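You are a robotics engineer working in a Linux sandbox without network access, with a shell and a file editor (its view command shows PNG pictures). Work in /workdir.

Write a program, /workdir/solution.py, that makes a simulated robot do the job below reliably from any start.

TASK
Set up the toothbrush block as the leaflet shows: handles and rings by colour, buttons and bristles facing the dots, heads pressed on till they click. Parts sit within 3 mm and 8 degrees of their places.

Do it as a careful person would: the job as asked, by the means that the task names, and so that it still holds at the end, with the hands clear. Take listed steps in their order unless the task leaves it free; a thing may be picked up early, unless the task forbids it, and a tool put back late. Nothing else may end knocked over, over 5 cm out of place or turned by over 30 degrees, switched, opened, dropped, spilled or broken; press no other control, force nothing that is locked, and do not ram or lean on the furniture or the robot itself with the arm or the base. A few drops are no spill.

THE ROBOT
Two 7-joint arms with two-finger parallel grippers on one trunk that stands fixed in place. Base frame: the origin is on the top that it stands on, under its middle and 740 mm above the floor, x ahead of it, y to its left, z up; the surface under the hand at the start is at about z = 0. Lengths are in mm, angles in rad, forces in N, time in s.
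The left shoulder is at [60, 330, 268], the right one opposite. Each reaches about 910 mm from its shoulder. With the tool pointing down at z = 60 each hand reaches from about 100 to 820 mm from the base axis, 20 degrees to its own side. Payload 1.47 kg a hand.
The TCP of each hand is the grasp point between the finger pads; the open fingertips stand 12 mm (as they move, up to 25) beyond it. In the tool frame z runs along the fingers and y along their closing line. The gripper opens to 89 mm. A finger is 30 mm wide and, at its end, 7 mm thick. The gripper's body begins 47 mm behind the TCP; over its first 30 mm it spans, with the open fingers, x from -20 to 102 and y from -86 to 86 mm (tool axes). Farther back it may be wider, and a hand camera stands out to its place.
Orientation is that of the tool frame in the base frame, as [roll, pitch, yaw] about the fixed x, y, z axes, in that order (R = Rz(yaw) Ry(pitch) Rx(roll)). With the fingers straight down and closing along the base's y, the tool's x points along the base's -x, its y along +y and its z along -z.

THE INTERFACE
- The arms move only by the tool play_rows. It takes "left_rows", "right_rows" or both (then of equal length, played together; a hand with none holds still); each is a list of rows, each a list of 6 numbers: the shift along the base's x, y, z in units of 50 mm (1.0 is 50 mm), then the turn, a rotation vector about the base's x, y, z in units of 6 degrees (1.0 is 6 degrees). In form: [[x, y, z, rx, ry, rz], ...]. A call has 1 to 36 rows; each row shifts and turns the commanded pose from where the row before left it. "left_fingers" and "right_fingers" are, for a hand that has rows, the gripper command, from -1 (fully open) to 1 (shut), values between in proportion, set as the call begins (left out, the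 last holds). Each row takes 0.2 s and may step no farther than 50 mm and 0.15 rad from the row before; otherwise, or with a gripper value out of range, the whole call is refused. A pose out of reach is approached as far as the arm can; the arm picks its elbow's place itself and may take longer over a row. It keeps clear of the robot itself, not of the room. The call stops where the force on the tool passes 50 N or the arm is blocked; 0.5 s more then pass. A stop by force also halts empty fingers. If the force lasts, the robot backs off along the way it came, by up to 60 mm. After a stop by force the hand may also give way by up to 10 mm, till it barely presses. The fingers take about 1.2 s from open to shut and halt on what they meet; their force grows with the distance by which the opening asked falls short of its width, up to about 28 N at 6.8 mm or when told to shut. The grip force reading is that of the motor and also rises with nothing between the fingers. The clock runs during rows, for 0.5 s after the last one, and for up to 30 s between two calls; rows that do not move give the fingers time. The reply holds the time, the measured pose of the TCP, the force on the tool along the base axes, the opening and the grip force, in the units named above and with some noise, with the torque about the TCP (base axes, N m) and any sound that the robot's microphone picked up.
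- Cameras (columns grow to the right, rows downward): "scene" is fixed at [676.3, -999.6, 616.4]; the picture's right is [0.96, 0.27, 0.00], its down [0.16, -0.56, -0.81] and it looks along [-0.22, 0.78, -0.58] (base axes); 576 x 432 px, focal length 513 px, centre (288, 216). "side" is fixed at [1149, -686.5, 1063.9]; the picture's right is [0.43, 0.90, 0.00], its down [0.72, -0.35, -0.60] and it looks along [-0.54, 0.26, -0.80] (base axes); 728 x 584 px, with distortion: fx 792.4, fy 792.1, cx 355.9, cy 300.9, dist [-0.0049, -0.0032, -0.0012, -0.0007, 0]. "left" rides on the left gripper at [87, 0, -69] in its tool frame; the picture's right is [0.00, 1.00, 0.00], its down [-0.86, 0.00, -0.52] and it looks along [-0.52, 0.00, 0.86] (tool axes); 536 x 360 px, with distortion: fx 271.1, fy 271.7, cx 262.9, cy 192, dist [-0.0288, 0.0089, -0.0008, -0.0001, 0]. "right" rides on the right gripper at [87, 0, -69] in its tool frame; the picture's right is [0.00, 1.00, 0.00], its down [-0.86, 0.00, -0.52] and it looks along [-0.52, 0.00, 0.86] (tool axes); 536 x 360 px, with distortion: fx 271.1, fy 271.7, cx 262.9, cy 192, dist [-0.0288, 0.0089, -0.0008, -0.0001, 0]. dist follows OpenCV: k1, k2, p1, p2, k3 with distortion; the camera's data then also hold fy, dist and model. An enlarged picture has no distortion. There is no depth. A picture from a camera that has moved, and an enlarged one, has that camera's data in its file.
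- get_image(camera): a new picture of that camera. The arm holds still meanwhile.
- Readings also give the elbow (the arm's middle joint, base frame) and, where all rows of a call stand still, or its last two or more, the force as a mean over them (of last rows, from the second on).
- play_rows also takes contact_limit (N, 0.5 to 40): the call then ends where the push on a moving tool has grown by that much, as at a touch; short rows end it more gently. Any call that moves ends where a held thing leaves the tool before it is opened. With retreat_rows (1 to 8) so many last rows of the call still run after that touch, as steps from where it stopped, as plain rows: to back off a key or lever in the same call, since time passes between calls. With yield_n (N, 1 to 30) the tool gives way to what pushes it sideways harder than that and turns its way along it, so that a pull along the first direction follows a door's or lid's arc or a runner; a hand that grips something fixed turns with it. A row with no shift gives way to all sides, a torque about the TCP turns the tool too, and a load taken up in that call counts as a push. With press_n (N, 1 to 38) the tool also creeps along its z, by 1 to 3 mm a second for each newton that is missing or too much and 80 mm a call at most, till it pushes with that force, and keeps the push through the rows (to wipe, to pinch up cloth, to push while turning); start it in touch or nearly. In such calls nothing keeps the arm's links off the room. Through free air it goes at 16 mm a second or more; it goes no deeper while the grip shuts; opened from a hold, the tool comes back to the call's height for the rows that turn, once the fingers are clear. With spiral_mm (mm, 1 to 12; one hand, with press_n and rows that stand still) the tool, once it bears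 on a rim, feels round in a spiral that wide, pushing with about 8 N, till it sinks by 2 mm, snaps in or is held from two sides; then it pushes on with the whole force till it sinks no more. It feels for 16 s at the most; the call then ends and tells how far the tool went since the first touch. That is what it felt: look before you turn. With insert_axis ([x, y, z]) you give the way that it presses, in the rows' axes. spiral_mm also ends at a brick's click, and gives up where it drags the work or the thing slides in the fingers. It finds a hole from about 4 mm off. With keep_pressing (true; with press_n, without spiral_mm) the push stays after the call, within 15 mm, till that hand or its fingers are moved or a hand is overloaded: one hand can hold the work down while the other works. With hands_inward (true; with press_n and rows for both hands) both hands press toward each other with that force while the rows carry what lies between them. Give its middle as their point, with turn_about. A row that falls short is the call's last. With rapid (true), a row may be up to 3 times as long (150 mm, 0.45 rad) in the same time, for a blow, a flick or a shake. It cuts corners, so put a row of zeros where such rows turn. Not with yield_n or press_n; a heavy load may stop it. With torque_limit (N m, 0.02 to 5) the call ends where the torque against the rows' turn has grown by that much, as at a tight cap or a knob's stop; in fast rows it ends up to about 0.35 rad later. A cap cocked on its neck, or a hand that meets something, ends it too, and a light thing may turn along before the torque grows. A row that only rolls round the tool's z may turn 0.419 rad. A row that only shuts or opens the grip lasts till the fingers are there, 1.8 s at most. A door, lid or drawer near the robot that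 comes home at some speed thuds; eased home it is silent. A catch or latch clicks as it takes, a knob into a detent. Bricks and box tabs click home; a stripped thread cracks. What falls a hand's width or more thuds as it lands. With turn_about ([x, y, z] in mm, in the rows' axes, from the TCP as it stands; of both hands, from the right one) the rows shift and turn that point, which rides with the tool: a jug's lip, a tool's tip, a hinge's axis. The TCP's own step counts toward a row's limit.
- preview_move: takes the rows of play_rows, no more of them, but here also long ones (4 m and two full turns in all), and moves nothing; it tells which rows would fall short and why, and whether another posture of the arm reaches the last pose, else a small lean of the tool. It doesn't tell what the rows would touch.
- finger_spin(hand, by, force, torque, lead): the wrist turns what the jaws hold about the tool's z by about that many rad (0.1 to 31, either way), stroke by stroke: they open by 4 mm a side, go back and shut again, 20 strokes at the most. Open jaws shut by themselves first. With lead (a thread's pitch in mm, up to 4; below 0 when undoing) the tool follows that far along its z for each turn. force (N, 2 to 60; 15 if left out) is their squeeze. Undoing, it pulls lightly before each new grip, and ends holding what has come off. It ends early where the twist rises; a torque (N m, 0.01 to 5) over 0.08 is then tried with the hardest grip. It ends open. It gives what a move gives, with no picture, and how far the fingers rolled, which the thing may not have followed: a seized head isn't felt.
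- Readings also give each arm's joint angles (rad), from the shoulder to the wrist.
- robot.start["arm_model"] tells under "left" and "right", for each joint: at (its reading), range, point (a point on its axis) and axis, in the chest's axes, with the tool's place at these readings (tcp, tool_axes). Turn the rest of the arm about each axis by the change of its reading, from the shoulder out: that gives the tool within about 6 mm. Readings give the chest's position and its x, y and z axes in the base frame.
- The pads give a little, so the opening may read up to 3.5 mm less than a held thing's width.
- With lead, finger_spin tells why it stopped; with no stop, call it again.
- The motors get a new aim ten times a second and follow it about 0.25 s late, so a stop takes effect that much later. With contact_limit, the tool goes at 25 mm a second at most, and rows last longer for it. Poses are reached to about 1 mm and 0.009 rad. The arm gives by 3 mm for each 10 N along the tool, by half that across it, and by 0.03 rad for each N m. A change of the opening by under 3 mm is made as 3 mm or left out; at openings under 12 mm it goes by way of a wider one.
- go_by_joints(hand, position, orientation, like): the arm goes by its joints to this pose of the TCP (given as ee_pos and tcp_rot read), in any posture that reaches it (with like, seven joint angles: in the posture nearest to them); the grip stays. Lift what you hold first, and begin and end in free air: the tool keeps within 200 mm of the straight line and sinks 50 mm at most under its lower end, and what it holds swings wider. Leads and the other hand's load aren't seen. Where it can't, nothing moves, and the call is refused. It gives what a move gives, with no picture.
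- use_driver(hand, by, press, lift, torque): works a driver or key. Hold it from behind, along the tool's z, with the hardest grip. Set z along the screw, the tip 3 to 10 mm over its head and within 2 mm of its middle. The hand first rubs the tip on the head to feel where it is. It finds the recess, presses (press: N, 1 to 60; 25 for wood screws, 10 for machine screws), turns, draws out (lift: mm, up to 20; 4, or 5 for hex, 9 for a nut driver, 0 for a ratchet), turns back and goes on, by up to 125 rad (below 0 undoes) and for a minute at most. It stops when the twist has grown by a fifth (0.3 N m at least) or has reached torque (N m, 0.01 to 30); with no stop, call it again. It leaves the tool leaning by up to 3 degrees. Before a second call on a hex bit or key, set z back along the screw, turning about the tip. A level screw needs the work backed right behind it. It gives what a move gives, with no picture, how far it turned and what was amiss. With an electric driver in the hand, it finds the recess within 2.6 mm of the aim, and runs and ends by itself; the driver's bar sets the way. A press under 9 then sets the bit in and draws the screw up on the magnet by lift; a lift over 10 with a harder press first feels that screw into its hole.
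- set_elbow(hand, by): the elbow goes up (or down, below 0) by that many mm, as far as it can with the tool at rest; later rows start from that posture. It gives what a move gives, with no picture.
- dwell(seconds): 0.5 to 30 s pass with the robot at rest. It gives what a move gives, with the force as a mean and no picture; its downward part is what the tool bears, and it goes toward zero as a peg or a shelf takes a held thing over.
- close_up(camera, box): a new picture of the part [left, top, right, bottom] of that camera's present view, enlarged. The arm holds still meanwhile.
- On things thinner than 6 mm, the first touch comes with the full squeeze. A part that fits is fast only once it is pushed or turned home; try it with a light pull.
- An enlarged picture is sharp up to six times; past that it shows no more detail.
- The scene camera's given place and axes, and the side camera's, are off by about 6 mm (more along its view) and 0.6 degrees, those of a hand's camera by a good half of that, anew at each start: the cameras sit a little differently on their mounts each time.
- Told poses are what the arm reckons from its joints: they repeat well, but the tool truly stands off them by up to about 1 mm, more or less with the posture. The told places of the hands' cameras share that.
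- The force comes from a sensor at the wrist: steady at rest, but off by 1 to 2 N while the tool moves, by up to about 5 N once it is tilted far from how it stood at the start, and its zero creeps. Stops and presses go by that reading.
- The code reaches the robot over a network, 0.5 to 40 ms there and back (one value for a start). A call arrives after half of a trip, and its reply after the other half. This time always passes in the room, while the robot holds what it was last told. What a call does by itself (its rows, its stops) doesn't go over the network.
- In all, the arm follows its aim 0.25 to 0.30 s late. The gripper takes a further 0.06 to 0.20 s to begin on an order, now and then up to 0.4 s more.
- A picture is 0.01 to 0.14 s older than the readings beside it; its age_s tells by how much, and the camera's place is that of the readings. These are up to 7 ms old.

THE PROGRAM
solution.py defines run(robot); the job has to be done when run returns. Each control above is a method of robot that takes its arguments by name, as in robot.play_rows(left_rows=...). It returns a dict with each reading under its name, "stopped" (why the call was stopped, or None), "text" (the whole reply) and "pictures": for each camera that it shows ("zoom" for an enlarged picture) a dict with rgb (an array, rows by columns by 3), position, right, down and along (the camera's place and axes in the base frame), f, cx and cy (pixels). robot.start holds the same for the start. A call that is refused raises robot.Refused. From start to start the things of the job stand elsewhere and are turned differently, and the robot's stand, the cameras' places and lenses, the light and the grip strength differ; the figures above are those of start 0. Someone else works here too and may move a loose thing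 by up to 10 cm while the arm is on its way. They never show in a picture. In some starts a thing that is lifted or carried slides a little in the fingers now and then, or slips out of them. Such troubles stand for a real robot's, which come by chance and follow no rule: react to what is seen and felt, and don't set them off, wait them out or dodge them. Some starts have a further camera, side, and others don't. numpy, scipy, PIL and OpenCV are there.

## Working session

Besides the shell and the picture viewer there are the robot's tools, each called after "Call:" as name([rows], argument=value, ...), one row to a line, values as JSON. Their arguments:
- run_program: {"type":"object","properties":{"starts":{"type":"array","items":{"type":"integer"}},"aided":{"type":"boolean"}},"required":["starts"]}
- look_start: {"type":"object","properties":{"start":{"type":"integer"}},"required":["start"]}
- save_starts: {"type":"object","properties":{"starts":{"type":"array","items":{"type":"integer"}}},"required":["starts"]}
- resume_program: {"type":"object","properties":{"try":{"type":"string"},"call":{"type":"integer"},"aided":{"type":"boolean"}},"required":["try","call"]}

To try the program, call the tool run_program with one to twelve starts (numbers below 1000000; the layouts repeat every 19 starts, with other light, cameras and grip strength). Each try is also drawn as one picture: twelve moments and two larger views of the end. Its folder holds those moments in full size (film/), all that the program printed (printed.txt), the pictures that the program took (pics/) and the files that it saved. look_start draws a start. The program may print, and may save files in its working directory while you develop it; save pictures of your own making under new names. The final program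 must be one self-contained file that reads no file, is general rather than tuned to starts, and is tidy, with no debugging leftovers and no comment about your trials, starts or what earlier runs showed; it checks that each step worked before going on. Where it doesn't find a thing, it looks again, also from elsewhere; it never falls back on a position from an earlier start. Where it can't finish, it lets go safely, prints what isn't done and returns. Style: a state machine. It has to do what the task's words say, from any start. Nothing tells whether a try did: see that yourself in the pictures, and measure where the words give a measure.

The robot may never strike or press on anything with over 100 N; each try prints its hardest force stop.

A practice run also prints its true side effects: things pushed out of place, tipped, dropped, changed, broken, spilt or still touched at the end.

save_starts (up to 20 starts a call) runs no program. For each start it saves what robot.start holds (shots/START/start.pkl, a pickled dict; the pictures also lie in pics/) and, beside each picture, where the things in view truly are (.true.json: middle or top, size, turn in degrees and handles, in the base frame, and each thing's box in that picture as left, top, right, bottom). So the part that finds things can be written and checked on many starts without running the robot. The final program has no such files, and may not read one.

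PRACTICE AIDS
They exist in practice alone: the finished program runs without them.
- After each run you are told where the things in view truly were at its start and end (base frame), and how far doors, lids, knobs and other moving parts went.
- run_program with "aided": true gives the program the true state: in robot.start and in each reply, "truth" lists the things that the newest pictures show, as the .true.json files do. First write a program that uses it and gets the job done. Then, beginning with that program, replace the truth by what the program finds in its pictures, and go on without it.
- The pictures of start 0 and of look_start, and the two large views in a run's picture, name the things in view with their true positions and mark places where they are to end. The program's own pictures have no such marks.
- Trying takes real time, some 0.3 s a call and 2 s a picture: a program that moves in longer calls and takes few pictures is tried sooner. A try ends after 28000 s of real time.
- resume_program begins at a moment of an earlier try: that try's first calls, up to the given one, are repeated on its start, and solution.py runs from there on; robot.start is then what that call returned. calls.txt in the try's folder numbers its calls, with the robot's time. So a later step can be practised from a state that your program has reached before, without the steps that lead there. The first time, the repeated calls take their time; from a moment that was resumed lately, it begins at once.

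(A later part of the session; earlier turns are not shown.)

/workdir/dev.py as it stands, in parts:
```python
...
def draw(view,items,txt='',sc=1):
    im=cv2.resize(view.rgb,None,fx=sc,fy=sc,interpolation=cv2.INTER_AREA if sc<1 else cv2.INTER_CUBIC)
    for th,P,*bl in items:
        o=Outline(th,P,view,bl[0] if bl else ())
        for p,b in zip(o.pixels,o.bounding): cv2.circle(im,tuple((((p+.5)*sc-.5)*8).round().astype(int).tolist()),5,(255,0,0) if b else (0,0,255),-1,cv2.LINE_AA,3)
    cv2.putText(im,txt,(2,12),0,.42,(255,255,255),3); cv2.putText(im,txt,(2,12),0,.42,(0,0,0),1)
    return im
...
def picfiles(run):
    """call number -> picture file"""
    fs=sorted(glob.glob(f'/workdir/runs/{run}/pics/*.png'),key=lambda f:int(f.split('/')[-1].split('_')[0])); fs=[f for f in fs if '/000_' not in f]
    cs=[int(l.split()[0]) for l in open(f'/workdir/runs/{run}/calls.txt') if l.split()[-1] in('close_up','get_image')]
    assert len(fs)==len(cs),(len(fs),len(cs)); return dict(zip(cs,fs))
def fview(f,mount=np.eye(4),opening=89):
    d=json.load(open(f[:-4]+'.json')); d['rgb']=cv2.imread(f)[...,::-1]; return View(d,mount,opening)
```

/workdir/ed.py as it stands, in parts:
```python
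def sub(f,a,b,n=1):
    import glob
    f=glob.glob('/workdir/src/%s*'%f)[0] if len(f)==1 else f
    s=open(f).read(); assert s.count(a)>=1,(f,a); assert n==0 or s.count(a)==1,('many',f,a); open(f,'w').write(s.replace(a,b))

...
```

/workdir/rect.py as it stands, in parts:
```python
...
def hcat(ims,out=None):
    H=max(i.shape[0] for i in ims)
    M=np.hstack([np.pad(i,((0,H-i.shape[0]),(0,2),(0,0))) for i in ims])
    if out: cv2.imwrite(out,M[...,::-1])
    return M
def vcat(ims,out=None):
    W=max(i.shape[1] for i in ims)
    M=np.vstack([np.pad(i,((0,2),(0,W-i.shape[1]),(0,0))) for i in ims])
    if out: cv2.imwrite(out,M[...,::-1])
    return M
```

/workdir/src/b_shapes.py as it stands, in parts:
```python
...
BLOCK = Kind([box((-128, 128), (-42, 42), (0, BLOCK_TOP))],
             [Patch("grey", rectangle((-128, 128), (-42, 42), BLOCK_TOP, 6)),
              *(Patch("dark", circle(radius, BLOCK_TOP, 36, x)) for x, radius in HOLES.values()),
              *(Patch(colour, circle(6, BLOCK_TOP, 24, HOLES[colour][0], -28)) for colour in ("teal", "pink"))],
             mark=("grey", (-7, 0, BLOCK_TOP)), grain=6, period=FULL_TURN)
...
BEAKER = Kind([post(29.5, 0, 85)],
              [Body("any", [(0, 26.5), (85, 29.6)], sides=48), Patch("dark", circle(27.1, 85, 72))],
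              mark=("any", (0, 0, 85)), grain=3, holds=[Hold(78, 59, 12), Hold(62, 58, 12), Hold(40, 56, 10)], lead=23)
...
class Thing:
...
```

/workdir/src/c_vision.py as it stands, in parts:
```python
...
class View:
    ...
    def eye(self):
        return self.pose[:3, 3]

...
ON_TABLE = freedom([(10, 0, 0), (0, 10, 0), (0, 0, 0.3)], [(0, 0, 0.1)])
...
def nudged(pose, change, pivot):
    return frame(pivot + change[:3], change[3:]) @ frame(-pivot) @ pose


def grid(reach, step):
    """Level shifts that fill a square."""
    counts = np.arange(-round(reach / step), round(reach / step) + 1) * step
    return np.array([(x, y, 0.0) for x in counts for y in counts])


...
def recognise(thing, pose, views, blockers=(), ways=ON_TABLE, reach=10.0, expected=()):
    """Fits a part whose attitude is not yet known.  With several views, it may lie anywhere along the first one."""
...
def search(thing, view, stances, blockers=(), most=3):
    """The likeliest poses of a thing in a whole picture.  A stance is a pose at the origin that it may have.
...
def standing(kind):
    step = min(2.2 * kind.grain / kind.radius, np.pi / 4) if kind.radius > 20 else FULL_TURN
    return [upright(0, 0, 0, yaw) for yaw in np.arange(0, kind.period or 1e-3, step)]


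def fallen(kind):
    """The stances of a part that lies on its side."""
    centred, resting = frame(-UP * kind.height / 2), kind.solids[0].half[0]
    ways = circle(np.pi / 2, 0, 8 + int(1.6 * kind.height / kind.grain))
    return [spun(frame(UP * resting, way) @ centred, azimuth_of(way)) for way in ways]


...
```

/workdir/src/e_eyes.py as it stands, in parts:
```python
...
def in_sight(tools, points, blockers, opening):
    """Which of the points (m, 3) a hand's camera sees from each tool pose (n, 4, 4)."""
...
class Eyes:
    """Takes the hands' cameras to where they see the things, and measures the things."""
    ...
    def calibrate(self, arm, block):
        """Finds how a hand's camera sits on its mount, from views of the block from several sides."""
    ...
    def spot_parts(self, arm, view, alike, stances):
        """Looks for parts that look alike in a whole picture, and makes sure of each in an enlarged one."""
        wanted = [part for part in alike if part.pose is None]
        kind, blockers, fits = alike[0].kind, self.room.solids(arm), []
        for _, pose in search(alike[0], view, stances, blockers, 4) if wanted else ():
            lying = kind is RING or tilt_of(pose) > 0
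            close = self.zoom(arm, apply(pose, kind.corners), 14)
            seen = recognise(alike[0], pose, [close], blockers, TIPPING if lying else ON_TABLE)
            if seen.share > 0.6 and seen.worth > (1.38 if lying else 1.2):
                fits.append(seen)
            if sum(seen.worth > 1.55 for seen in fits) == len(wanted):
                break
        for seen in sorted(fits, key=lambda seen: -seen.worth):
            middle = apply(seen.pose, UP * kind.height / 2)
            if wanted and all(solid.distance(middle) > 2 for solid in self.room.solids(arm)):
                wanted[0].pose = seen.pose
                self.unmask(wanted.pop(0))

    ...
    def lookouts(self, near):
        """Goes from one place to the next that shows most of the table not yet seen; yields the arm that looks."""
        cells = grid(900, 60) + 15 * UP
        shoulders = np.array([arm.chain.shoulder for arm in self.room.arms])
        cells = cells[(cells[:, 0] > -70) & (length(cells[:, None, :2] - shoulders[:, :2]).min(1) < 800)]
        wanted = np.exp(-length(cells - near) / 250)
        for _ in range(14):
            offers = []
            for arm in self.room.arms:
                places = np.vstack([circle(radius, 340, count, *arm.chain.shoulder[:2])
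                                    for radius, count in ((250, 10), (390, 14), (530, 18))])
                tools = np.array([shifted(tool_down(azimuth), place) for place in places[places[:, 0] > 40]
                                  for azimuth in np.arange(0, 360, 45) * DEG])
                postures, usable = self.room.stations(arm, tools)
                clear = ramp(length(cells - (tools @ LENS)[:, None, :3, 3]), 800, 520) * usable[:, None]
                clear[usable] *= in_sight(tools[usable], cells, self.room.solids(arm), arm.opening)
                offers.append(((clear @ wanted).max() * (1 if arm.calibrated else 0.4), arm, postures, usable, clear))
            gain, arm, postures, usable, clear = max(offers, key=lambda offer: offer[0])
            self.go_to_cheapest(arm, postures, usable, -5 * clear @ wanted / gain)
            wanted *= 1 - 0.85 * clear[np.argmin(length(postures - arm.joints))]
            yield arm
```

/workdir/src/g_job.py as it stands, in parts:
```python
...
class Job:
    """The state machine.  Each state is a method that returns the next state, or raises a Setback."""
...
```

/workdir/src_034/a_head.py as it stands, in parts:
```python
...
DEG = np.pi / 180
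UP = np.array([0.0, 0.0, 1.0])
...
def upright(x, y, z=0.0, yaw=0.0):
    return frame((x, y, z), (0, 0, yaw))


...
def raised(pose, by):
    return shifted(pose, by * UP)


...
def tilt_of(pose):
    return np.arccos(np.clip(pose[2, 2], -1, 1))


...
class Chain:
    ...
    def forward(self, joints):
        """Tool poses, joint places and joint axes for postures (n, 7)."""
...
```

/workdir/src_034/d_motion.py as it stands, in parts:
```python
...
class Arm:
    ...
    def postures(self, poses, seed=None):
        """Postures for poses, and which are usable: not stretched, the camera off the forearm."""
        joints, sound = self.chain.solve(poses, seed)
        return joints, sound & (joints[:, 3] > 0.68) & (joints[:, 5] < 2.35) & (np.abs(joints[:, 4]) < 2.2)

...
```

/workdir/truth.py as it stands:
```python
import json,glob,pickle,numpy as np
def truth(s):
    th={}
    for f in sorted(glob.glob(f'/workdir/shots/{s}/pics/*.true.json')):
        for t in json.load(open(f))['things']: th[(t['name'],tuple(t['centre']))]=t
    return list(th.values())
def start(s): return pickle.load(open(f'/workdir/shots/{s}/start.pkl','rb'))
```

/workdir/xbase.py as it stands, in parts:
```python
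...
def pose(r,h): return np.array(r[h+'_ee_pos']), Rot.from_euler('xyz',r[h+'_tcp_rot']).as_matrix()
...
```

```bash
cd /workdir && cat src/g_job.py
```

```text
# --------------------------------------------------------------------------- the job

SHOULDER, COLLAR_TOP, CLICK_TRAVEL, COVER_FOOT = 132.0, 137.5, 13.5, 35.0
PRESS_OPENING = 44.0
MOST_TURN = 30 * DEG
MOST_ATTEMPTS = 14      # for one part
MOST_SETBACKS = 30


class State(enum.Enum):
    ORIENT = "orient"
    SURVEY = "survey"
    MEASURE = "measure"
    PLAN = "make_plan"
    PICK = "pick"
    PLACE = "place"
    PRESS = "press"
    TURN = "turn"
    DRAG = "drag"
    REVIEW = "review"
    RECOVER = "recover"
    FINISH = "finish"
    END = None


class Job:
    """The state machine.  Each state is a method that returns the next state, or raises a Setback."""

    def __init__(self, robot):
        self.robot = robot
        self.leaflet, self.block, self.rack = Thing("leaflet", LEAFLET), Thing("block", BLOCK), Thing("rack", RACK)
        holes = {name: frame((x, 0, HOLE_FLOOR)) for name, (x, _) in HOLES.items()}
        handles = [Thing(f"{colour} handle", HANDLE, colour, self.block, holes[colour]) for colour in ("teal", "pink")]
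        rings = [Thing(f"{on.colour} ring", RING, on.colour, on, frame(UP * SHOULDER)) for on in handles]
        self.heads = [Thing(f"{on.colour} brush's head", HEAD, "", on, frame(UP * COLLAR_TOP)) for on in handles]
        covers = [Thing(f"{on.base.colour} brush's cover", COVER, "", on, frame(UP * COVER_FOOT)) for on in self.heads]
        others = [Thing(name, kind, "", self.block, holes[name]) for name, kind in (("tube", TUBE), ("beaker", BEAKER))]
        self.parts = handles + rings + self.heads + covers + others
        self.arms = [Arm(robot, name) for name in HANDS]
        self.room = Room(self.arms, [self.leaflet, self.block, self.rack, *self.parts])
        self.eyes, self.planner = Eyes(robot, self.room), Planner(self.room)
        self.part = self.plan = self.arm = None
        self.askew = 0.0        # the turn that the part still needs to be rid of
        self.setbacks = 0

    def run(self):
        state = State.ORIENT
        while state is not State.END:
            try:
                state = getattr(self, state.value)()
            except Exception as trouble:
                print(f"{state.name}: {trouble}")
                state = self.set_back(state, trouble)
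        undone = [part.name for part in self.parts if not part.done]
        print("Not done: " + ", ".join(undone) if undone else "The block is set up.")

    def set_back(self, state, trouble):
        """Notes what went wrong in a state, and gives the state to go on with."""
        if isinstance(trouble, Lost):
            self.forget(trouble.thing, refuted=state is State.MEASURE)
        elif self.plan and state in (State.PICK, State.PLACE, State.TURN):
            self.planner.failed.append(self.plan)
        self.setbacks += 1
        if state is State.FINISH:
            return State.END
        return State.RECOVER if self.setbacks < MOST_SETBACKS else State.FINISH

    def forget(self, thing, refuted=False):
        """Marks a thing as still to be found, and with a part all that was set on it."""
        for part in self.parts:
            if part.base is thing is not self.block and part.pose is not None and part.pose[2, 3] > SHOULDER:
                self.forget(part)
        if thing.pose is not None:
            near = thing.base and thing.base.pose is not None and length((thing.pose - thing.goal())[:2, 3]) < 20
            thing.maybe_seated = thing.done or bool(near) and not refuted
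            thing.ghost = thing.solids() if near else ()
            thing.last_seen, thing.pose, thing.done = thing.pose, None, False

    def take_up(self, *things):
        """Chooses the arm that is nearer to the things, with a liking for one whose camera is calibrated."""
        def reach(arm):
            return max(length((thing.middle() - arm.chain.shoulder)[:2]) for thing in things) - 120 * arm.calibrated
        return self.use(min(self.arms, key=reach))

    def use(self, arm):
        self.arm = arm
        if not arm.calibrated:
            self.eyes.calibrate(arm, self.block)
        return arm

    def orient(self):
        """Raises the hands over all that stands on the table, and finds the leaflet and the block."""
        for arm in self.arms:
            arm.shift(UP * max(350 - arm.pose[2, 3], 2))
            if self.setbacks:
                self.room.follow(arm, np.append(arm.joints[:6], wrapped(arm.joints[6] + 1.8, 5.6)))
        views = self.eyes.fixed() + [self.eyes.wide(arm) for arm in self.arms]
        for thing in (self.leaflet, self.block):
            if thing.pose is None:
                self.eyes.spot_large(thing, views)
            if thing.pose is None:
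                raise Setback(f"the {thing.name} is not in sight")
        self.room.fence(self.leaflet)
        self.room.choose_rests()
        for arm in self.arms:
            arm.calibrated = False
        self.reseat()
        self.take_up(self.block)
        self.reseat()
        return State.SURVEY

    def reseat(self):
        """What stands in the block has gone along with it."""
        for part in self.parts:
            if part.done:
                part.pose = part.goal()

    def missing(self):
        """The parts that have to be searched for, the large ones first."""
        parts = [part for part in self.parts if part.pose is None and not part.maybe_seated]
        return sorted(parts, key=lambda part: (part.kind is HEAD, -part.kind.height))

    def survey(self):
        """Looks all over the table for the parts whose places are not known, first near where they were."""
        for part in self.missing():
            if part.kind in (HANDLE, TUBE) and part.lifted and not part.hunted:
                part.hunted = True
                self.eyes.hunt(self.take_up(replace(part, pose=part.last_seen)), part)
            part.hunted = part.pose is not None
        if missing := self.missing():
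            near = self.block.pose if missing[0].last_seen is None else missing[0].last_seen
            for count, arm in enumerate(self.eyes.lookouts(near[:3, 3] * (1, 1, 0))):
                view = self.eyes.wide(arm)
                for _, alike in itertools.groupby(missing, lambda part: (part.kind, part.colour)):
                    self.look_for(arm, view, list(alike), thoroughly=count >= 3)
                if not (missing := self.missing()):
                    break
            else:
                for part in missing:
                    part.maybe_seated = part.lifted
                self.setbacks += 6
                raise Setback("not found: " + ", ".join(part.name for part in missing))
        if self.rack.pose is None and all(head.pose is not None and not head.attempts for head in self.heads):
            self.eyes.spot_rack(self.take_up(*self.heads), self.rack, self.heads)
        self.room.choose_rests()
        return State.MEASURE

    def look_for(self, arm, view, alike, thoroughly):
        """A part is expected to stand as it was laid out, unless it has been lifted."""
        kind, lifted = alike[0].kind, any(part.lifted for part in alike)
        usual = RACK_TOP if kind is HEAD and not lifted else 0.0
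        if thoroughly or lifted:
            for level in dict.fromkeys((usual, 0.0, RACK_TOP, BLOCK_TOP)):
                self.eyes.spot_parts(arm, view, alike, raised(standing(kind) + fallen(kind), level))
        else:
            self.eyes.spot_parts(arm, view, alike, raised(standing(kind), usual))

    def twist(self, part):
        """How far a part is turned from the way in which the block faces."""
        return wrapped(yaw_of(part.pose) - yaw_of(self.block.pose), part.kind.period) if part.kind.period else 0.0

    def measure(self):
        """Measures the part that the leaflet names next, and decides what it still needs."""
        part = self.part = next((part for part in self.parts if not part.done), None)
        if part is None:
            return State.REVIEW
        if part.maybe_seated:
            part.pose, part.maybe_seated = part.goal(), False
        pose = self.eyes.measure(self.take_up(part, part.base), part)
        part.pose = settled(part, pose)
        miss = apply(pose - part.goal(), UP * part.kind.height / 2)
        if length(miss[:2]) < 5 and miss[2] < -3.5:
            raise Lost(part)
        self.askew = self.twist(part)
        if part.kind is HEAD and pose[2, 3] > SHOULDER:
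            need = self.need_of_head(miss)
        elif length(miss) > 2.8 or tilt_of(pose) > 7 * DEG or abs(self.askew) > MOST_TURN:
            need = State.PLAN
        else:
            need = State.TURN if abs(self.askew) > self.tolerance() else None
        if need:
            part.attempts += 1
            return need if part.attempts <= MOST_ATTEMPTS else State.FINISH
        part.done, self.planner.failed = True, []
        return State.MEASURE

    def need_of_head(self, miss):
        """A head is lined up with its handle before it is pressed home; from then on the two turn as one."""
        head, handle = self.part, self.part.base
        if miss[2] > CLICK_TRAVEL - 2 and tilt_of(head.pose) > 5 * DEG:
            return State.PLAN
        if length(miss[:2]) > 6:
            raise Lost(handle)
        if head.attempts > 1:
            handle.pose = settled(handle, self.eyes.measure(self.arm, handle))
        head.clicked = head.clicked and miss[2] < 2.8
        twists = np.array([self.twist(head), self.twist(handle)])
        if not head.clicked:
            self.askew = wrapped(twists[0] - twists[1])
            return State.TURN if abs(self.askew) > self.tolerance() else State.PRESS
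        self.askew = twists.mean()
        return State.TURN if np.abs(twists).max() > self.tolerance() and abs(self.askew) > 1.5 * DEG else None

    def tolerance(self):
        return min(2.4 + 0.6 * self.part.attempts, 7) * DEG

    def make_plan(self):
        return State.PICK if self.choose_plan() else State.DRAG

    def choose_plan(self):
        """Plans to take the part to its place or, failing that, to where it can be taken better."""
        spots, plans = self.planner.free_spots(self.part, self.block, self.leaflet), []
        for arm in (self.arm, self.room.other(self.arm)):
            if not plans or plans[0].cost > 5:
                plan = self.planner.to_seat(arm, self.part) or self.planner.to_table(arm, self.part, spots)
                plans += [plan] * bool(plan)
        if plans:
            self.plan = min(plans, key=lambda plan: plan.cost + 1.5 * (plan.arm is not self.arm))
            self.use(self.plan.arm)
        elif self.part.corners()[:, 2].max() > 2 * BLOCK_TOP + 5:
            raise Setback(f"there is no way to take the {self.part.name}")
        return bool(plans)

    def pick(self):
        arm, part = self.arm, self.part
        self.room.travel(arm, self.plan.over_part)
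        over = arm.pose
        arm.take(part, self.grasp())
        arm.glide(raised(arm.pose, LIFT_OFF + 4), step=4)
        arm.glide(shifted(arm.pose, (over - arm.pose)[:3, 3]))
        return State.PLACE

    def grasp(self):
        """Goes down by sight and shuts the fingers on the part; gives its pose in the tool frame."""
        arm, part, plan = self.arm, self.part, self.plan
        arm.fingers(plan.hold.opening)
        self.eyes.touch_up(arm, part)
        tips = carried((part.pose @ plan.grip)[None], finger_balls(plan.hold.opening))[0]
        arm.glide(raised(part.pose @ plan.grip, part.corners()[:, 2].max() + 14 - tips[:, 2].min()), contact_limit=10)
        self.eyes.touch_up(arm, part)
        tool = part.pose @ plan.grip
        arm.glide(raised(tool, arm.pose[2, 3] - tool[2, 3]))
        arm.glide(raised(tool, 4), step=3, contact_limit=5)
        arm.home_in(np.zeros(3), tool[:3, 3] + 3 * UP, 0.6)
        arm.move(raised(tool, -1), step=0.6, contact_limit=3)
        load_pose = inverse(arm.pose) @ part.pose
        arm.fingers(0)
        if abs(arm.opening - plan.hold.width) > 5:
            raise Setback(f"the fingers closed to {arm.opening} mm on the {part.name}")
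        return load_pose

    def place(self):
        arm, part, plan = self.arm, self.part, self.plan
        self.room.travel(arm, plan.over_goal)
        if plan.base:
            self.insert()
        else:
            self.set_down(plan.goal)
        if plan.base and part.kind is HEAD:
            self.stick_on()
        self.let_go()
        return State.MEASURE

    def stick_on(self):
        """Pushes a head so far that it holds on its shaft, and stops short of the click."""
        arm, home = self.arm, self.part.goal()[2, 3]
        for limit in (18, 24, 30):
            arm.shift(UP * min(home + 4.5 - arm.load_foot()[2], -1), step=1.2, contact_limit=limit)
            if arm.load_foot()[2] < home + CLICK_TRAVEL - 2:
                return
        raise Setback(f"the {self.part.name} does not go onto its shaft")

    def insert(self):
        """Lines the held part up over its seat by sight and lowers it till it bears."""
        arm, lead, plan = self.arm, self.part.kind.lead, self.plan
        for count, aside in enumerate([*np.zeros((3, 3)), *circle(1.2, 0, 5)]):
            if count < 2:
                self.line_up(lead + 30)
                self.line_up(lead + 4)
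            else:
                arm.shift(2.5 * UP)
                self.eyes.see_load(arm, plan.base, plan.goal[:3, 3] + lead * UP, True)
            over = arm.load_foot()[2] - plan.goal[2, 3]
            arm.home_in(arm.load_pose[:3, 3], plan.goal[:3, 3] + aside + over * UP, 0.35)
            arm.shift(-UP * (over + 7), step=1.0, contact_limit=4)
            if arm.load_foot()[2] - plan.goal[2, 3] < (3.2 if self.part.kind in (RING, HEAD) else 10):
                return
        raise Setback(f"the {self.part.name} does not go into its seat")

    def line_up(self, height):
        arm, plan = self.arm, self.plan
        arm.glide(raised(plan.goal, height) @ inverse(arm.load_pose), contact_limit=8)
        self.eyes.see_load(arm, plan.base, plan.goal[:3, 3] + self.part.kind.lead * UP, False)

    def set_down(self, goal):
        arm = self.arm
        arm.glide(raised(goal, 30) @ inverse(arm.load_pose), contact_limit=8)
        self.eyes.see_load(arm, None, goal[:3, 3], False)
        arm.move(raised(goal, 8) @ inverse(arm.load_pose), step=3, contact_limit=4)
        arm.shift(-14 * UP, step=0.8, contact_limit=3)
        arm.load_pose = inverse(arm.pose) @ raised(arm.pose @ arm.load_pose, goal[2, 3] - arm.load_foot()[2])

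    def let_go(self):
        """Opens the fingers and lifts the hand clear of what stands below it."""
        arm = self.arm
        if arm.load:
            arm.unload()
        arm.fingers(max(arm.opening, self.plan.hold.opening if self.plan else 0))
        tops = [CRUISE] + [part.corners()[:, 2].max() + 25 for part in self.parts if part.pose is not None]
        tips = carried(arm.pose[None], finger_balls(arm.opening))[0]
        if (rise := max(tops) + 6 - tips[:, 2].min()) > 0:
            arm.shift(UP * min(rise, 25), step=4)
            arm.shift(UP * max(rise - 25, 1))
        arm.fingers(FULL_OPENING)

    def press(self):
        """Pushes a head down with the palm, harder each time, till it clicks."""
        arm, head = self.arm, self.part
        home, over = self.planner.to_press(arm, head)
        self.room.travel(arm, over)
        arm.fingers(PRESS_OPENING)
        self.eyes.touch_up(arm, head)
        home[:2, 3] = head.pose[:2, 3]
        arm.glide(raised(home, arm.pose[2, 3] - home[2, 3]))
        arm.glide(raised(home, CLICK_TRAVEL + 8), contact_limit=6)
        for force in (12, 20, 27, 33, 38, 38):
            arm.shift(-UP * (arm.pose[2, 3] - home[2, 3] + 2), step=1.2, contact_limit=3)
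            already_home = arm.pose[2, 3] - home[2, 3] < 1.5
            arm.play(np.zeros((8, 6)), press_n=force)
            head.clicked = arm.heard("snap") or already_home and force > 30
            if head.clicked:
                arm.play(np.zeros((3, 6)), press_n=15)
            arm.shift(3 * UP)
            arm.home_in(np.zeros(3), np.append(home[:2, 3], arm.pose[2, 3]), 0.5)
            if head.clicked:
                break
        else:
            raise Setback(f"the {head.name} does not click")
        head.pose = raised(head.pose, (head.goal() - head.pose)[2, 3])
        self.let_go()
        return State.MEASURE

    def turn(self):
        """Turns a part in its seat.  A head that has not clicked is borne down on, so that its handle stays put."""
        self.choose_plan()
        arm, part = self.arm, self.part
        self.room.travel(arm, self.plan.over_part)
        self.grasp()
        bearing = {"press_n": 9} if part.kind is HEAD and not part.clicked else {}
        axis = (part.pose - arm.pose)[:3, 3].tolist()
        if bearing:
            arm.play(np.zeros((6, 6)), **bearing)
        arm.shift(np.zeros(3), -UP * np.clip(self.askew, -MOST_TURN, MOST_TURN), turn_about=axis, **bearing)
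        self.let_go()
        return State.MEASURE

    def drag(self):
        """Draws a low part out into the open, with the tips of the shut fingers on its top."""
        arm, part = self.arm, self.part
        tool, over, way = self.planner.to_drag(arm, part)
        self.room.travel(arm, over)
        arm.fingers(0)
        arm.glide(raised(tool, 8), contact_limit=5)
        arm.shift(-14 * UP, step=0.6, contact_limit=3)
        arm.shift(-1.5 * UP)
        arm.shift(way, step=2, yield_n=5)
        arm.shift(10 * UP, step=2)
        part.pose, part.lifted, self.plan = shifted(part.pose, 0.75 * way), True, None
        self.let_go()
        return State.MEASURE

    def review(self):
        """Makes sure that every thing still is where it was last measured.  A brush is judged by its top."""
        pose = self.eyes.confirm(self.take_up(self.block), self.block)
        if length(apply(pose, BLOCK.corners) - self.block.corners()).max() > 2.5:
            self.eyes.calibrate(self.arm, self.block)
            self.reseat()
        vouched = []
        for part in reversed(self.parts):
            if part.pose is not None and part not in vouched:
                vouched += self.planner.stack(part)
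                try:
                    self.eyes.confirm(self.take_up(part), part)
                except Lost:
                    self.forget(part)
                    self.setbacks += 1
            elif part.maybe_seated and part.base.pose is not None:
                vouched += self.planner.stack(part.base)
        finished = all(part.done for part in self.parts) or self.setbacks > MOST_SETBACKS
        return State.FINISH if finished else State.SURVEY

    def recover(self):
        """Puts back what the hand still holds, gets it clear and takes stock."""
        if self.arm is not None:
            if self.arm.load:
                self.put_back()
            self.let_go()
        oriented = self.block.pose is not None and any(arm.calibrated for arm in self.arms)
        return State.REVIEW if oriented else State.ORIENT

    def put_back(self):
        """Sets the held part down where it was taken or, failing that, straight below the hand."""
        arm = self.arm
        try:
            arm.fingers(0)
            arm.shift(UP * max(CRUISE + 60 - arm.load.lowest(arm.pose @ arm.load_pose), 1))
            self.room.travel(arm, self.plan.over_part)
            self.set_down(arm.load.last_seen)
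        except Setback:
            if not arm.load:
                raise
            arm.shift(-UP * arm.load.lowest(arm.pose @ arm.load_pose), step=5, contact_limit=4)

    def finish(self):
        self.recover()
        return State.END


def run(robot):
    Job(robot).run()
```

```bash
cd /workdir && ls runs/035_start112 | head; ls runs/035_start112/pics | head -80; cat t41.py; cat dev.py; cat build.sh
```

```text
calls.txt
film
film.png
pics
printed.txt
solution.py
000_left.json
000_left.png
000_right.json
000_right.png
000_scene.json
000_scene.png
000_side.json
000_side.png
003_scene.json
003_scene.png
004_side.json
004_side.png
005_left.json
005_left.png
006_right.json
006_right.png
011_zoom.json
011_zoom.png
014_zoom.json
014_zoom.png
016_zoom.json
016_zoom.png
019_zoom.json
019_zoom.png
021_right.json
021_right.png
022_zoom.json
022_zoom.png
023_zoom.json
023_zoom.png
025_zoom.json
025_zoom.png
026_zoom.json
026_zoom.png
027_zoom.json
027_zoom.png
028_zoom.json
028_zoom.png
030_zoom.json
030_zoom.png
031_zoom.json
031_zoom.png
032_zoom.json
032_zoom.png
033_zoom.json
033_zoom.png
034_zoom.json
034_zoom.png
035_zoom.json
035_zoom.png
036_zoom.json
036_zoom.png
037_zoom.json
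037_zoom.png
039_zoom.json
039_zoom.png
042_right.json
042_right.png
043_zoom.json
043_zoom.png
044_zoom.json
044_zoom.png
045_zoom.json
045_zoom.png
046_zoom.json
046_zoom.png
047_zoom.json
047_zoom.png
051_right.json
051_right.png
052_zoom.json
052_zoom.png
053_zoom.json
053_zoom.png
054_zoom.json
054_zoom.png
055_zoom.json
055_zoom.png
057_zoom.json
057_zoom.png
from dev import *
def mount_of(run,bp,calls):
    P=picfiles(run); it=iter(calls)
    class A: mount=np.eye(4)
    class R:
        def solids(s,*a): return []
    e=Eyes(None,R()); e.face=lambda *a,**k:None; e.zoom=lambda *a:fview(P[next(it)])
    b=Thing('block',BLOCK,pose=upright(bp[0],bp[1],0,bp[2]*DEG)); a=A(); e.calibrate(a,b); return a.mount,b,P
out=[]
for run,bp,cal,name,hold,yaw,prs in [('035_start107',(352,-176,-110),(10,12,14,16),'teal handle',0,0,[(101,102),(104,105),(113,114),(142,143),(296,297)]),
   ('035_start117',(319,182,-112),(10,12,14,16),'pink handle',0,0,[(129,130),(132,133),(141,142),(164,165),(269,270)]),
   ('035_start110',(412,294,125),(10,12,14,16),'tube',1,0,[(662,663),(665,666),(673,674),(708,709),(779,780)])]:
    m,b,P=mount_of(run,bp,cal); print(m[:3,3].round(1))
    k=KN[name.split()[-1]]; h=k.holds[hold]
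    for pr in prs:
        vs=[fview(P[c],m,h.width) for c in pr]; T=vs[0].tool
        c=apply(T,(0,0,fingertips(h.width)-h.depth))
        print(run,pr,'lean %.0f'%(180-tilt_of(T)/DEG))
        out.append((name,upright(*c[:2],c[2]-h.height,yaw_of(b.pose)),[v.__dict__|{'fingers':[f.__dict__ for f in v.fingers]} for v in vs],pr))
pickle.dump(out,open('o41.pkl','wb'))
import glob,time,sys,os
for _f in sorted(glob.glob('/workdir/src/[a-y]_*.py')): exec(compile(open(_f).read(),_f,'exec'))
from truth import *
from rect import hcat,vcat,rect
KN={'block':BLOCK,'handle':HANDLE,'ring':RING,'head':HEAD,'cover':COVER,'tube':TUBE,'beaker':BEAKER,'leaflet':LEAFLET}
def tthing(t):
    k=KN[t['name'].split()[-1]]; c=t['name'].split()[0]
    P=upright(*t['centre'][:2],t['centre'][2]-t['size'][2]/2,t['yaw']*DEG)
    if k is HEAD: P=P@frame((0,1,0))
    return Thing(t['name'],k,c,pose=P)
def draw(view,items,txt='',sc=1):
    im=cv2.resize(view.rgb,None,fx=sc,fy=sc,interpolation=cv2.INTER_AREA if sc<1 else cv2.INTER_CUBIC)
    for th,P,*bl in items:
        o=Outline(th,P,view,bl[0] if bl else ())
        for p,b in zip(o.pixels,o.bounding): cv2.circle(im,tuple((((p+.5)*sc-.5)*8).round().astype(int).tolist()),5,(255,0,0) if b else (0,0,255),-1,cv2.LINE_AA,3)
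    cv2.putText(im,txt,(2,12),0,.42,(255,255,255),3); cv2.putText(im,txt,(2,12),0,.42,(0,0,0),1)
    return im
def perr(P,Q): return (P[:3,3]-Q[:3,3]).round(1).tolist(), round(float(wrapped(yaw_of(P)-yaw_of(Q))/DEG),1)
def mkview(d):
    v=View.__new__(View); v.__dict__.update(d); v.rgb=d['rgb'] if 'rgb' in d else cv2.imdecode(d['jpg'],1); v.fingers=[Solid(**f) for f in d['fingers']]; return v
def load(run):
    L=pickle.load(open(f'/workdir/runs/{run}/log.pkl','rb'))
    for e in L:
        e['views']=[mkview(v) for v in e['views']]; e['blockers']=[Solid(**b) for b in e['blockers']]
        e['thing']=Thing(e['name'],KN.get(e['name'].split()[-1],RACK),e['colour'])
    return L
def show(L,idx,out='pics/m.png',cols=3,key='out',sc=1):
    ims=[draw(v,[(L[i]['thing'],L[i][key],L[i]['blockers'])],f"{i} {L[i]['name']}",sc) for i in idx for v in L[i]['views']]
    vcat([hcat(ims[i:i+cols]) for i in range(0,len(ims),cols)],out)
def finals(L): return [i for i,e in enumerate(L) if len(e['views'])>1 and (i+1==len(L) or len(L[i+1]['views'])==1)]
def crop(e,v,P,c,r,px=380,txt=''):
    p=v.project(apply(P,c)); R=r*v.scale(apply(P,c)); sc=px/2/R
    M=np.array([[sc,0,px/2-p[0]*sc],[0,sc,px/2-p[1]*sc]]); im=cv2.warpAffine(v.rgb,M,(px,px),flags=cv2.INTER_CUBIC)
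    o=Outline(e['thing'],P,v,())
    for q,b in zip(o.pixels,o.bounding): cv2.circle(im,tuple((((q-p)*sc+px/2)*8).round().astype(int).tolist()),6,(255,0,0) if b else (0,0,255),-1,cv2.LINE_AA,3)
    cv2.putText(im,txt,(2,12),0,.42,(0,0,0),1); return im
def wides(run):
    out=[]
    for f in sorted(glob.glob(f'/workdir/runs/{run}/pics/*.png')):
        if f.endswith(('left.png','right.png')):
            d=json.load(open(f[:-4]+'.json')); d['rgb']=cv2.imread(f)[...,::-1]; v=View(d,opening=89); v.file=f; out.append(v)
    return out
def picfiles(run):
    """call number -> picture file"""
    fs=sorted(glob.glob(f'/workdir/runs/{run}/pics/*.png'),key=lambda f:int(f.split('/')[-1].split('_')[0])); fs=[f for f in fs if '/000_' not in f]
    cs=[int(l.split()[0]) for l in open(f'/workdir/runs/{run}/calls.txt') if l.split()[-1] in('close_up','get_image')]
    assert len(fs)==len(cs),(len(fs),len(cs)); return dict(zip(cs,fs))
def fview(f,mount=np.eye(4),opening=89):
    d=json.load(open(f[:-4]+'.json')); d['rgb']=cv2.imread(f)[...,::-1]; return View(d,mount,opening)
cd /workdir; cat src/[a-y]_*.py $1 > solution.py; python3 -c "import solution"
```

```bash
cd /workdir && cat >> dev.py <<'E'
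def mount_of(run,bp,calls):
    P=picfiles(run); it=iter(calls)
    class A: mount=np.eye(4)
    class R:
        def solids(s,*a): return []
    e=Eyes(None,R()); e.face=lambda *a,**k:None; e.zoom=lambda *a:fview(P[next(it)])
    b=Thing('block',BLOCK,pose=upright(bp[0],bp[1],0,bp[2]*DEG)); a=A(); e.calibrate(a,b); return a.mount,b,P
E
cat > t48.py <<'E'
from dev import *
m,b,P=mount_of('035_start112',(328,-269,29),(10,12,14,16))
be=Thing('beaker',BEAKER); tp=upright(738,-397)
print([(c,P[c].split('/')[-1]) for c in P if 44<c<68])
ims=[]
wide=[c for c in P if c<52 and 'zoom' not in P[c]][-1]
w=fview(P[wide],m)
for lv in (0,10,30):
  print(lv,[(round(s,2),p[:3,3].round().tolist(),round(tilt_of(p)/DEG)) for s,p in search(be,w,raised(standing(BEAKER)+fallen(BEAKER),lv),b.solids(),4)])
print([(round(s,2),p[:3,3].round().tolist(),round(tilt_of(p)/DEG)) for s,p in search(be,w,raised(standing(BEAKER),0),b.solids(),4)])
ims.append(draw(w,[(be,tp)],'wide'))
for c in (52,57,63):
    v=fview(P[c],m)
    s=recognise(be,tp,[v],b.solids(),ON_TABLE)
    print(c,s.pose[:3,3].round(1),'%.2f %.2f %.2f'%(s.sharp,s.painted,s.share))
    ims.append(draw(v,[(be,s.pose)],str(c)))
vcat([hcat(ims[:2]),hcat(ims[2:])],'pics/m.png')
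E
python3 t48.py
```

```text
[(45, '053_zoom.png'), (46, '054_zoom.png'), (47, '055_zoom.png'), (48, '057_zoom.png'), (51, '061_right.png'), (52, '062_zoom.png'), (53, '064_zoom.png'), (54, '065_zoom.png'), (55, '066_zoom.png'), (56, '067_zoom.png'), (57, '069_zoom.png'), (58, '070_zoom.png'), (59, '071_zoom.png'), (60, '072_zoom.png'), (61, '074_zoom.png'), (62, '075_zoom.png'), (63, '076_zoom.png'), (64, '077_zoom.png'), (67, '080_right.png')]
0 [(np.float64(0.71), [724.0, -366.0, 29.0], 90), (np.float64(0.66), [800.0, -506.0, 30.0], 90), (np.float64(0.62), [824.0, -490.0, 29.0], 90), (np.float64(0.62), [770.0, -515.0, 29.0], 90)]
10 [(np.float64(0.67), [813.0, -491.0, 40.0], 90), (np.float64(0.66), [721.0, -363.0, 40.0], 90), (np.float64(0.63), [764.0, -509.0, 40.0], 90), (np.float64(0.61), [794.0, -504.0, 40.0], 90)]
30 [(np.float64(0.65), [807.0, -479.0, 60.0], 90), (np.float64(0.64), [791.0, -491.0, 60.0], 90), (np.float64(0.61), [381.0, -229.0, 60.0], 90), (np.float64(0.61), [702.0, -357.0, 60.0], 90)]
[(np.float64(0.6), [739.0, -397.0, 0.0], 0), (np.float64(0.36), [573.0, -470.0, 0.0], 0), (np.float64(0.35), [512.0, -412.0, 0.0], 0), (np.float64(0.33), [494.0, -455.0, 0.0], 0)]
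52 [ 7.406e+02 -3.968e+02  1.000e-01] 0.81 0.88 1.00
57 [ 7.406e+02 -3.966e+02  1.000e-01] 0.80 0.88 1.00
63 [ 740.6 -396.8    0. ] 0.81 0.88 1.00
```

View /workdir/pics/m.png

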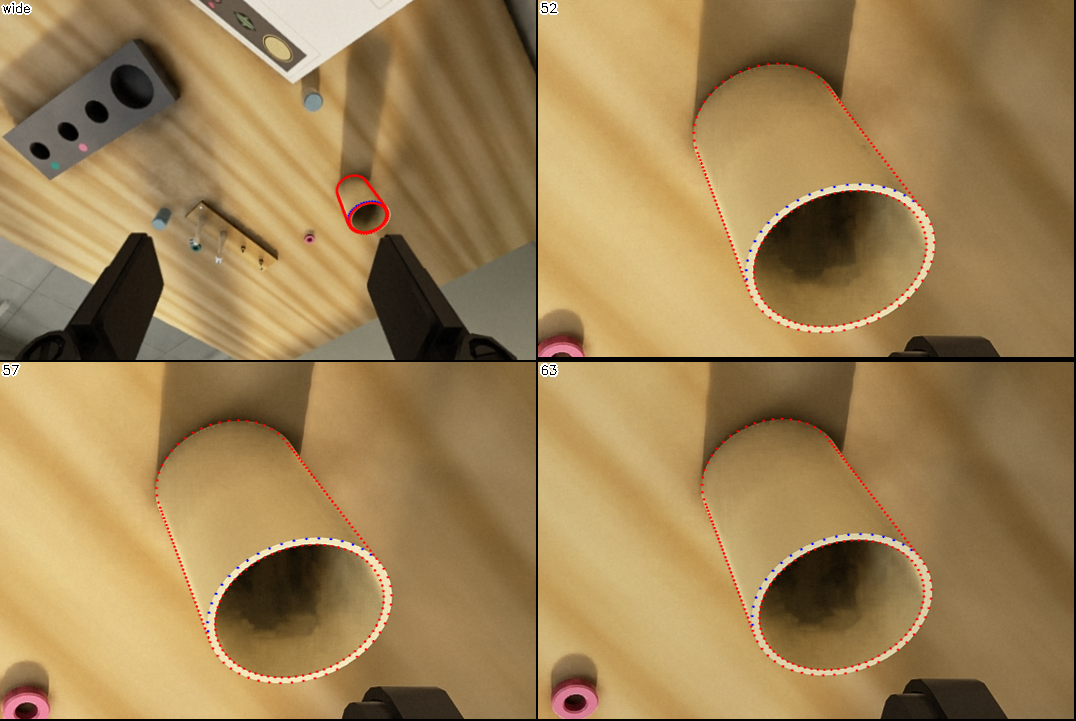

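```bash
cd /workdir && cat ed.py && cat > e.py <<'E'
from ed import *
sub('e','''        """Looks for parts that look alike in a whole picture, and makes sure of each in an enlarged one."""
        wanted = [part for part in alike if part.pose is None]
        kind, blockers, fits = alike[0].kind, self.room.solids(arm), []
        for _, pose in search(alike[0], view, stances, blockers, 4) if wanted else ():
''','''        """Looks for like parts in a whole picture, in each group of stances, and makes sure in enlarged ones."""
        wanted = [part for part in alike if part.pose is None]
        kind, blockers, fits = alike[0].kind, self.room.solids(arm), []
        guesses = [guess for group in stances if wanted for guess in search(alike[0], view, group, blockers, 4)]
        for _, pose in sorted(guesses, key=lambda guess: -guess[0]):
''')
sub('g','''self.eyes.spot_parts(arm, view, alike, raised(standing(kind) + fallen(kind), level))''','''self.eyes.spot_parts(arm, view, alike, [raised(standing(kind), level), raised(fallen(kind), level)])''')
sub('g','''self.eyes.spot_parts(arm, view, alike, raised(standing(kind), usual))''','''self.eyes.spot_parts(arm, view, alike, [raised(standing(kind), usual)])''')
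sub('e','''        cells = grid(900, 60) + 15 * UP
''','''        cells = grid(900, 60) + 5 * UP
''')
sub('e','''        for _ in range(14):
            offers = []
''','''        for _ in range(16):
            offers = []
            tallest = max(thing.kind.height for thing in self.room.things if thing.base and thing.pose is None)
''')
sub('e','''                clear[usable] *= in_sight(tools[usable], cells, self.room.solids(arm), arm.opening)
''','''                for points in (cells, cells + 0.8 * tallest * UP):
                    clear[usable] *= in_sight(tools[usable], points, self.room.solids(arm), arm.opening)
''')
E
python3 e.py && cat x_dev.py x_cfg.py x_drop.py dg.py
```

```text
def sub(f,a,b,n=1):
    import glob
    f=glob.glob('/workdir/src/%s*'%f)[0] if len(f)==1 else f
    s=open(f).read(); assert s.count(a)>=1,(f,a); assert n==0 or s.count(a)==1,('many',f,a); open(f,'w').write(s.replace(a,b))

def cut(f,a,b,new):
    import glob
    f=glob.glob('/workdir/src/%s*'%f)[0]; s=open(f).read(); i=s.index(a); j=s.index(b,i) if b else len(s)
    open(f,'w').write(s[:i]+new+s[j:])


import pickle, traceback, sys
TRUTH={}; LOG=[]; CALLS=[0]; CAP=2700; T0=time.time()
def nearest_truth(thing,pose):
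    key=thing.name.split()[-1]
    c=[t for L in TRUTH.values() for t in L if t['name'].endswith(key) and (key not in('handle','ring') or t['name'].startswith(thing.colour))]
    return min(c,key=lambda t:length(np.array(t['centre'])-apply(pose,UP*thing.kind.height/2))) if c else None
def terr(thing,pose):
    t=nearest_truth(thing,pose); m=apply(pose,(0,-1.*(thing.kind is HEAD),thing.kind.height/2))
    if t is None: return '@%s y%.1f t%.1f'%(' '.join('%.1f'%x for x in m),yaw_of(pose)/DEG,tilt_of(pose)/DEG)
    return 'err %s y%.1f t%.1f/%s'%(' '.join('%.1f'%x for x in m-t['centre']), wrapped(yaw_of(pose)-t['yaw']*DEG,thing.kind.period or 1e-9)/DEG, tilt_of(pose)/DEG,t['tilt'])
class Spy:
    def __init__(s,r): s.r=r; s.start=r.start; s.Refused=r.Refused; s.note(r.start)
    def note(s,rep):
        for n in {t['name'] for t in rep.get('truth',())}: TRUTH[n]=[t for t in rep['truth'] if t['name']==n]
    def __getattr__(s,n):
        def f(**k):
            if time.time()-T0>CAP: raise KeyboardInterrupt('dev cap')
            rep=getattr(s.r,n)(**k); s.note(rep); CALLS[0]+=1
            if 'clock' in rep:
                h=k.get('hand') or ('left' if 'left_rows' in k else 'right')
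                x={a[:70]:str(b)[:90] for a,b in rep.items() if not a.startswith(('left_','right_','chest','stopped')) and 'allow' not in a and 'so far' not in a and a not in('text','truth','pictures','clock')}
                if x or rep['stopped'] or 'press_n' in k or k.get('contact_limit') in(4,18,24,30) or k.get(h+'_fingers')==1:
                    print('    #%d'%CALLS[0],sys._getframe(3).f_code.co_name,{a:b for a,b in k.items() if a in('contact_limit','press_n')} or '',rep[h+'_ee_pos'],'F',rep[h+'_wrist_force'],'w',rep[h+'_grip_width'],(rep['stopped'] or '').replace('the force on the tool changed by as much as was asked','TOUCH').split('; the commanded')[0],x or '')
            return rep
        return f
def slim(v):
    if not hasattr(v,'jpg'): v.jpg=cv2.imencode('.jpg',v.rgb,[cv2.IMWRITE_JPEG_QUALITY,96,cv2.IMWRITE_JPEG_SAMPLING_FACTOR,cv2.IMWRITE_JPEG_SAMPLING_FACTOR_444])[1]
    return {k:x for k,x in v.__dict__.items() if k not in('tones','paints','fingers','rgb')}|{'fingers':[f.__dict__ for f in v.fingers]}
def spy_fit(fn):
    def g(thing,pose,views,blockers=(),ways=ON_TABLE,reach=8.,*a,**k):
        f=fn(thing,pose,views,blockers,ways,reach,*a,**k); by=sys._getframe(1).f_code.co_name
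        if by not in('recognise','spot_large','calibrate','find_button') and sys._getframe(2).f_code.co_name not in('recognise','fit_held'):
            LOG.append(dict(name=thing.name,colour=thing.colour,by=by,pose=pose,views=[slim(v) for v in views],blockers=[b.__dict__ for b in blockers],ways=ways,reach=reach,out=f.pose,truth=nearest_truth(thing,f.pose)))
            print('  [%d] #%d'%(len(LOG)-1,CALLS[0]),by,thing.name.replace("brush's ",''),len(views),'p%.2f s%.2f sh%.2f'%(f.painted,f.sharp,f.share),'d',*(f.pose-pose)[:3,3].round(1),terr(thing,f.pose))
        return f
    return g
fit=spy_fit(fit); recognise=spy_fit(recognise)
_held=fit_held
def fit_held(part,views,blockers,felt):
    def see_held(): return spy_fit(lambda *a:_held(part,views,blockers,felt))(part,part.pose,views,blockers,np.zeros((5,6)),2 if felt else 9)
    return (lambda:see_held())()
def spy_state(n):
    fn=getattr(Job,n)
    def g(self):
        print(n.upper(),self.part.name if self.part else '','#%d'%CALLS[0],'%ds'%(time.time()-T0))
        try: r=fn(self)
        except Setback: raise
        except Exception: print(traceback.format_exc()); raise
        if n=='make_plan' and r is State.PICK:
            p=self.plan; print('  plan',p.arm.name,'%.1f'%p.cost,tuple(p.hold.__dict__.values()),'lean %.0f'%(180-tilt_of(p.grip)/DEG),p.over_part.round(1),p.over_goal.round(1),'' if p.base else 'RELAY %s'%p.goal[:3,3].round())
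        if n=='measure' and self.part and self.part.pose is not None and length((self.part.base.pose@self.part.seat-self.part.pose)[:3,3])<30:
            P=inverse(self.part.base.pose@self.part.seat)@self.part.pose; print('  seat',P[:3,3].round(1),('y%.1f'%(self.twist(self.part)/DEG))*bool(self.part.kind.period)+('/%.1f'%(self.twist(self.part.base)/DEG))*(self.part.kind is HEAD),r)
        return r
    setattr(Job,n,g)
for st in State:
    if st.value: spy_state(st.value)
def run(robot):
    try: Job(Spy(robot)).run()
    except BaseException: print(traceback.format_exc())
    pickle.dump(LOG[:400],open('log.pkl','wb')); print(' '*3000)
SEED=0; DROPS={i:1 for i in range(10)}; ONLY=[]; CAP=4500

# practice only: drops parts on purpose, to exercise the recovery
_place=Job.place; _init=Job.__init__; _measure=Job.measure; _survey=Job.survey; MOST_SETBACKS=80
def init(self,robot):
    _init(self,robot); self.rng=np.random.default_rng(int(abs(robot.start['left_ee_pos'][0])*10)+SEED); P=self.parts
    self.drops={P[i].name:n for i,n in DROPS.items()}
    if ONLY: self.parts=[P[i] for i in ONLY]
def place(self):
    arm,part,rng=self.arm,self.part,self.rng
    if self.drops.get(part.name) and self.plan.base:
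        self.drops[part.name]-=1; phase=rng.choice(['lift','travel','travel','over','lineup'])
        if phase=='travel':
            r=self.room.route(arm,self.plan.over_goal)
            if r is not None: arm.swing(arm.joints+(r[0]-arm.joints)*rng.uniform(.3,.9))
        elif phase!='lift': self.room.travel(arm,self.plan.over_goal)
        if phase=='lineup': arm.glide(raised(self.plan.goal,part.kind.lead+rng.uniform(25,40))@inverse(arm.load_pose))
        else: arm.shift(np.zeros(3),rng.normal(0,7*DEG,3)*(1,1,0))
        print('DROP:',part.name,phase,arm.load_foot().round())
        arm.fingers(arm.opening+12); arm.shift(15*UP); arm.fingers(0)
    return _place(self)
def skip(self,part):
    print('SKIP:',part.name); self.parts.remove(part)
    for p in list(self.parts):
        if p.base is part: skip(self,p)
def measure(self):
    if ONLY and self.heads[0] in self.parts: self.parts=[p for p in self.parts if p.kind is not HEAD]
    if self.part in self.parts and self.part.attempts>8 and not self.part.done: skip(self,self.part)
    return _measure(self)
def survey(self):
    try: return _survey(self)
    except Setback as e:
        for p in list(self.parts):
            if p.name in str(e) and 'not found' in str(e) and p in self.parts:
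                p.gone=getattr(p,'gone',0)+1
                if p.gone>1: skip(self,p)
        raise
Job.__init__,Job.place,Job.measure,Job.survey=init,place,measure,survey
import sys,re,glob
N=60 if '-a' in sys.argv else 8
for r in sorted(sum((glob.glob('runs/'+a) for a in sys.argv[1:] if a[0]!='-'),[])):
    print('==',r); out=[]; last=None; sets=0
    for l in open(r+'/printed.txt'):
        l=l.rstrip().replace("brush's ",'')
        m=re.search(r'\] #\d+ (\w+) (.*?) (\d) p(\S+) s(\S+) sh(\S+) d (\S+) (\S+) (\S+) (err (\S+) (\S+) (\S+) y(\S+))?',l)
        if m:
            if m[1]=='spot_parts' or '-f' not in sys.argv: continue
            bad=float(m[4])+float(m[5])<1.0 or (m[10] and (m[1]!='measure' or m[3]!='1') and max(abs(float(m[i])) for i in(11,12,13))>1.5) or (m[1] in('see_load','touch_up') and max(abs(float(m[i])) for i in(7,8,9))>2)
            if bad: out.append('\n  '+l.strip()+'\n')
        elif l.startswith('MAKE_PLAN'): w=l.split(); out.append('| '+''.join(x[:2] for x in w[1:-2])+w[-2])
        elif l.startswith('DRAG '): out.append('DRAG')
        elif l.startswith('  plan'): w=l.split(); out.append(w[1][0].upper()+w[2]+'/'+re.search(r'lean (\S+)',l)[1]+('RELAY' if 'RELAY' in l else ''))
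        elif l.startswith('  seat'): out.append(re.sub(r' +',' ',l[7:]).replace('State.MEASURE','').replace('State.',''))
        elif 'heard' in l: out.append(re.search(r"'heard': '(.*?)'",l)[1]+(re.search(r"press_n': (\d+)",l) or ' @')[1])
        elif re.match(r'[A-Z]+:|Not done|The block|\w+Error',l):
            sets+=1
            if sets<N or not l.split()[0].isupper(): out.append('\n  !'+l[:170]+'\n')
        if sets>=N and out and not out[-1].startswith('\n  !'): out.pop()
    print(re.sub(r'\n *\n','\n',' '.join(out)).rstrip())
```

```bash
cd /workdir && cat > x_move.py <<'E'

# practice only: spoils the belief about the block, as if someone had moved it
_pick=Job.pick; _init2=Job.__init__
def init2(self,robot):
    _init2(self,robot); self.rng2=np.random.default_rng(int(abs(robot.start['left_ee_pos'][0])*10)+1)
    self.moves={self.parts[i].name for i in (0,self.rng2.integers(1,5),self.rng2.integers(5,10))}
def pick(self):
    if self.part.name in self.moves:
        self.moves.remove(self.part.name); r=self.rng2; a=r.uniform(0,6.28); d=r.uniform(15,90)
        T=nudged(np.eye(4),np.array([d*np.cos(a),d*np.sin(a),0,0,0,r.normal(0,.15)]),self.block.pose[:3,3])
        print('MOVE:',self.part.name,round(d))
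        nxt=_pick(self)
        for t in [self.block]+[p for p in self.parts if p.done]: t.pose=T@t.pose
        goal=self.arm.chain.forward(self.plan.over_goal)[0]
        self.plan.over_goal=self.arm.postures(T@goal,self.plan.over_goal)[0][0]
        return nxt
    return _pick(self)
Job.__init__,Job.pick=init2,pick
E
sh build.sh "x_dev.py x_move.py"
```

```text
(no output)
```

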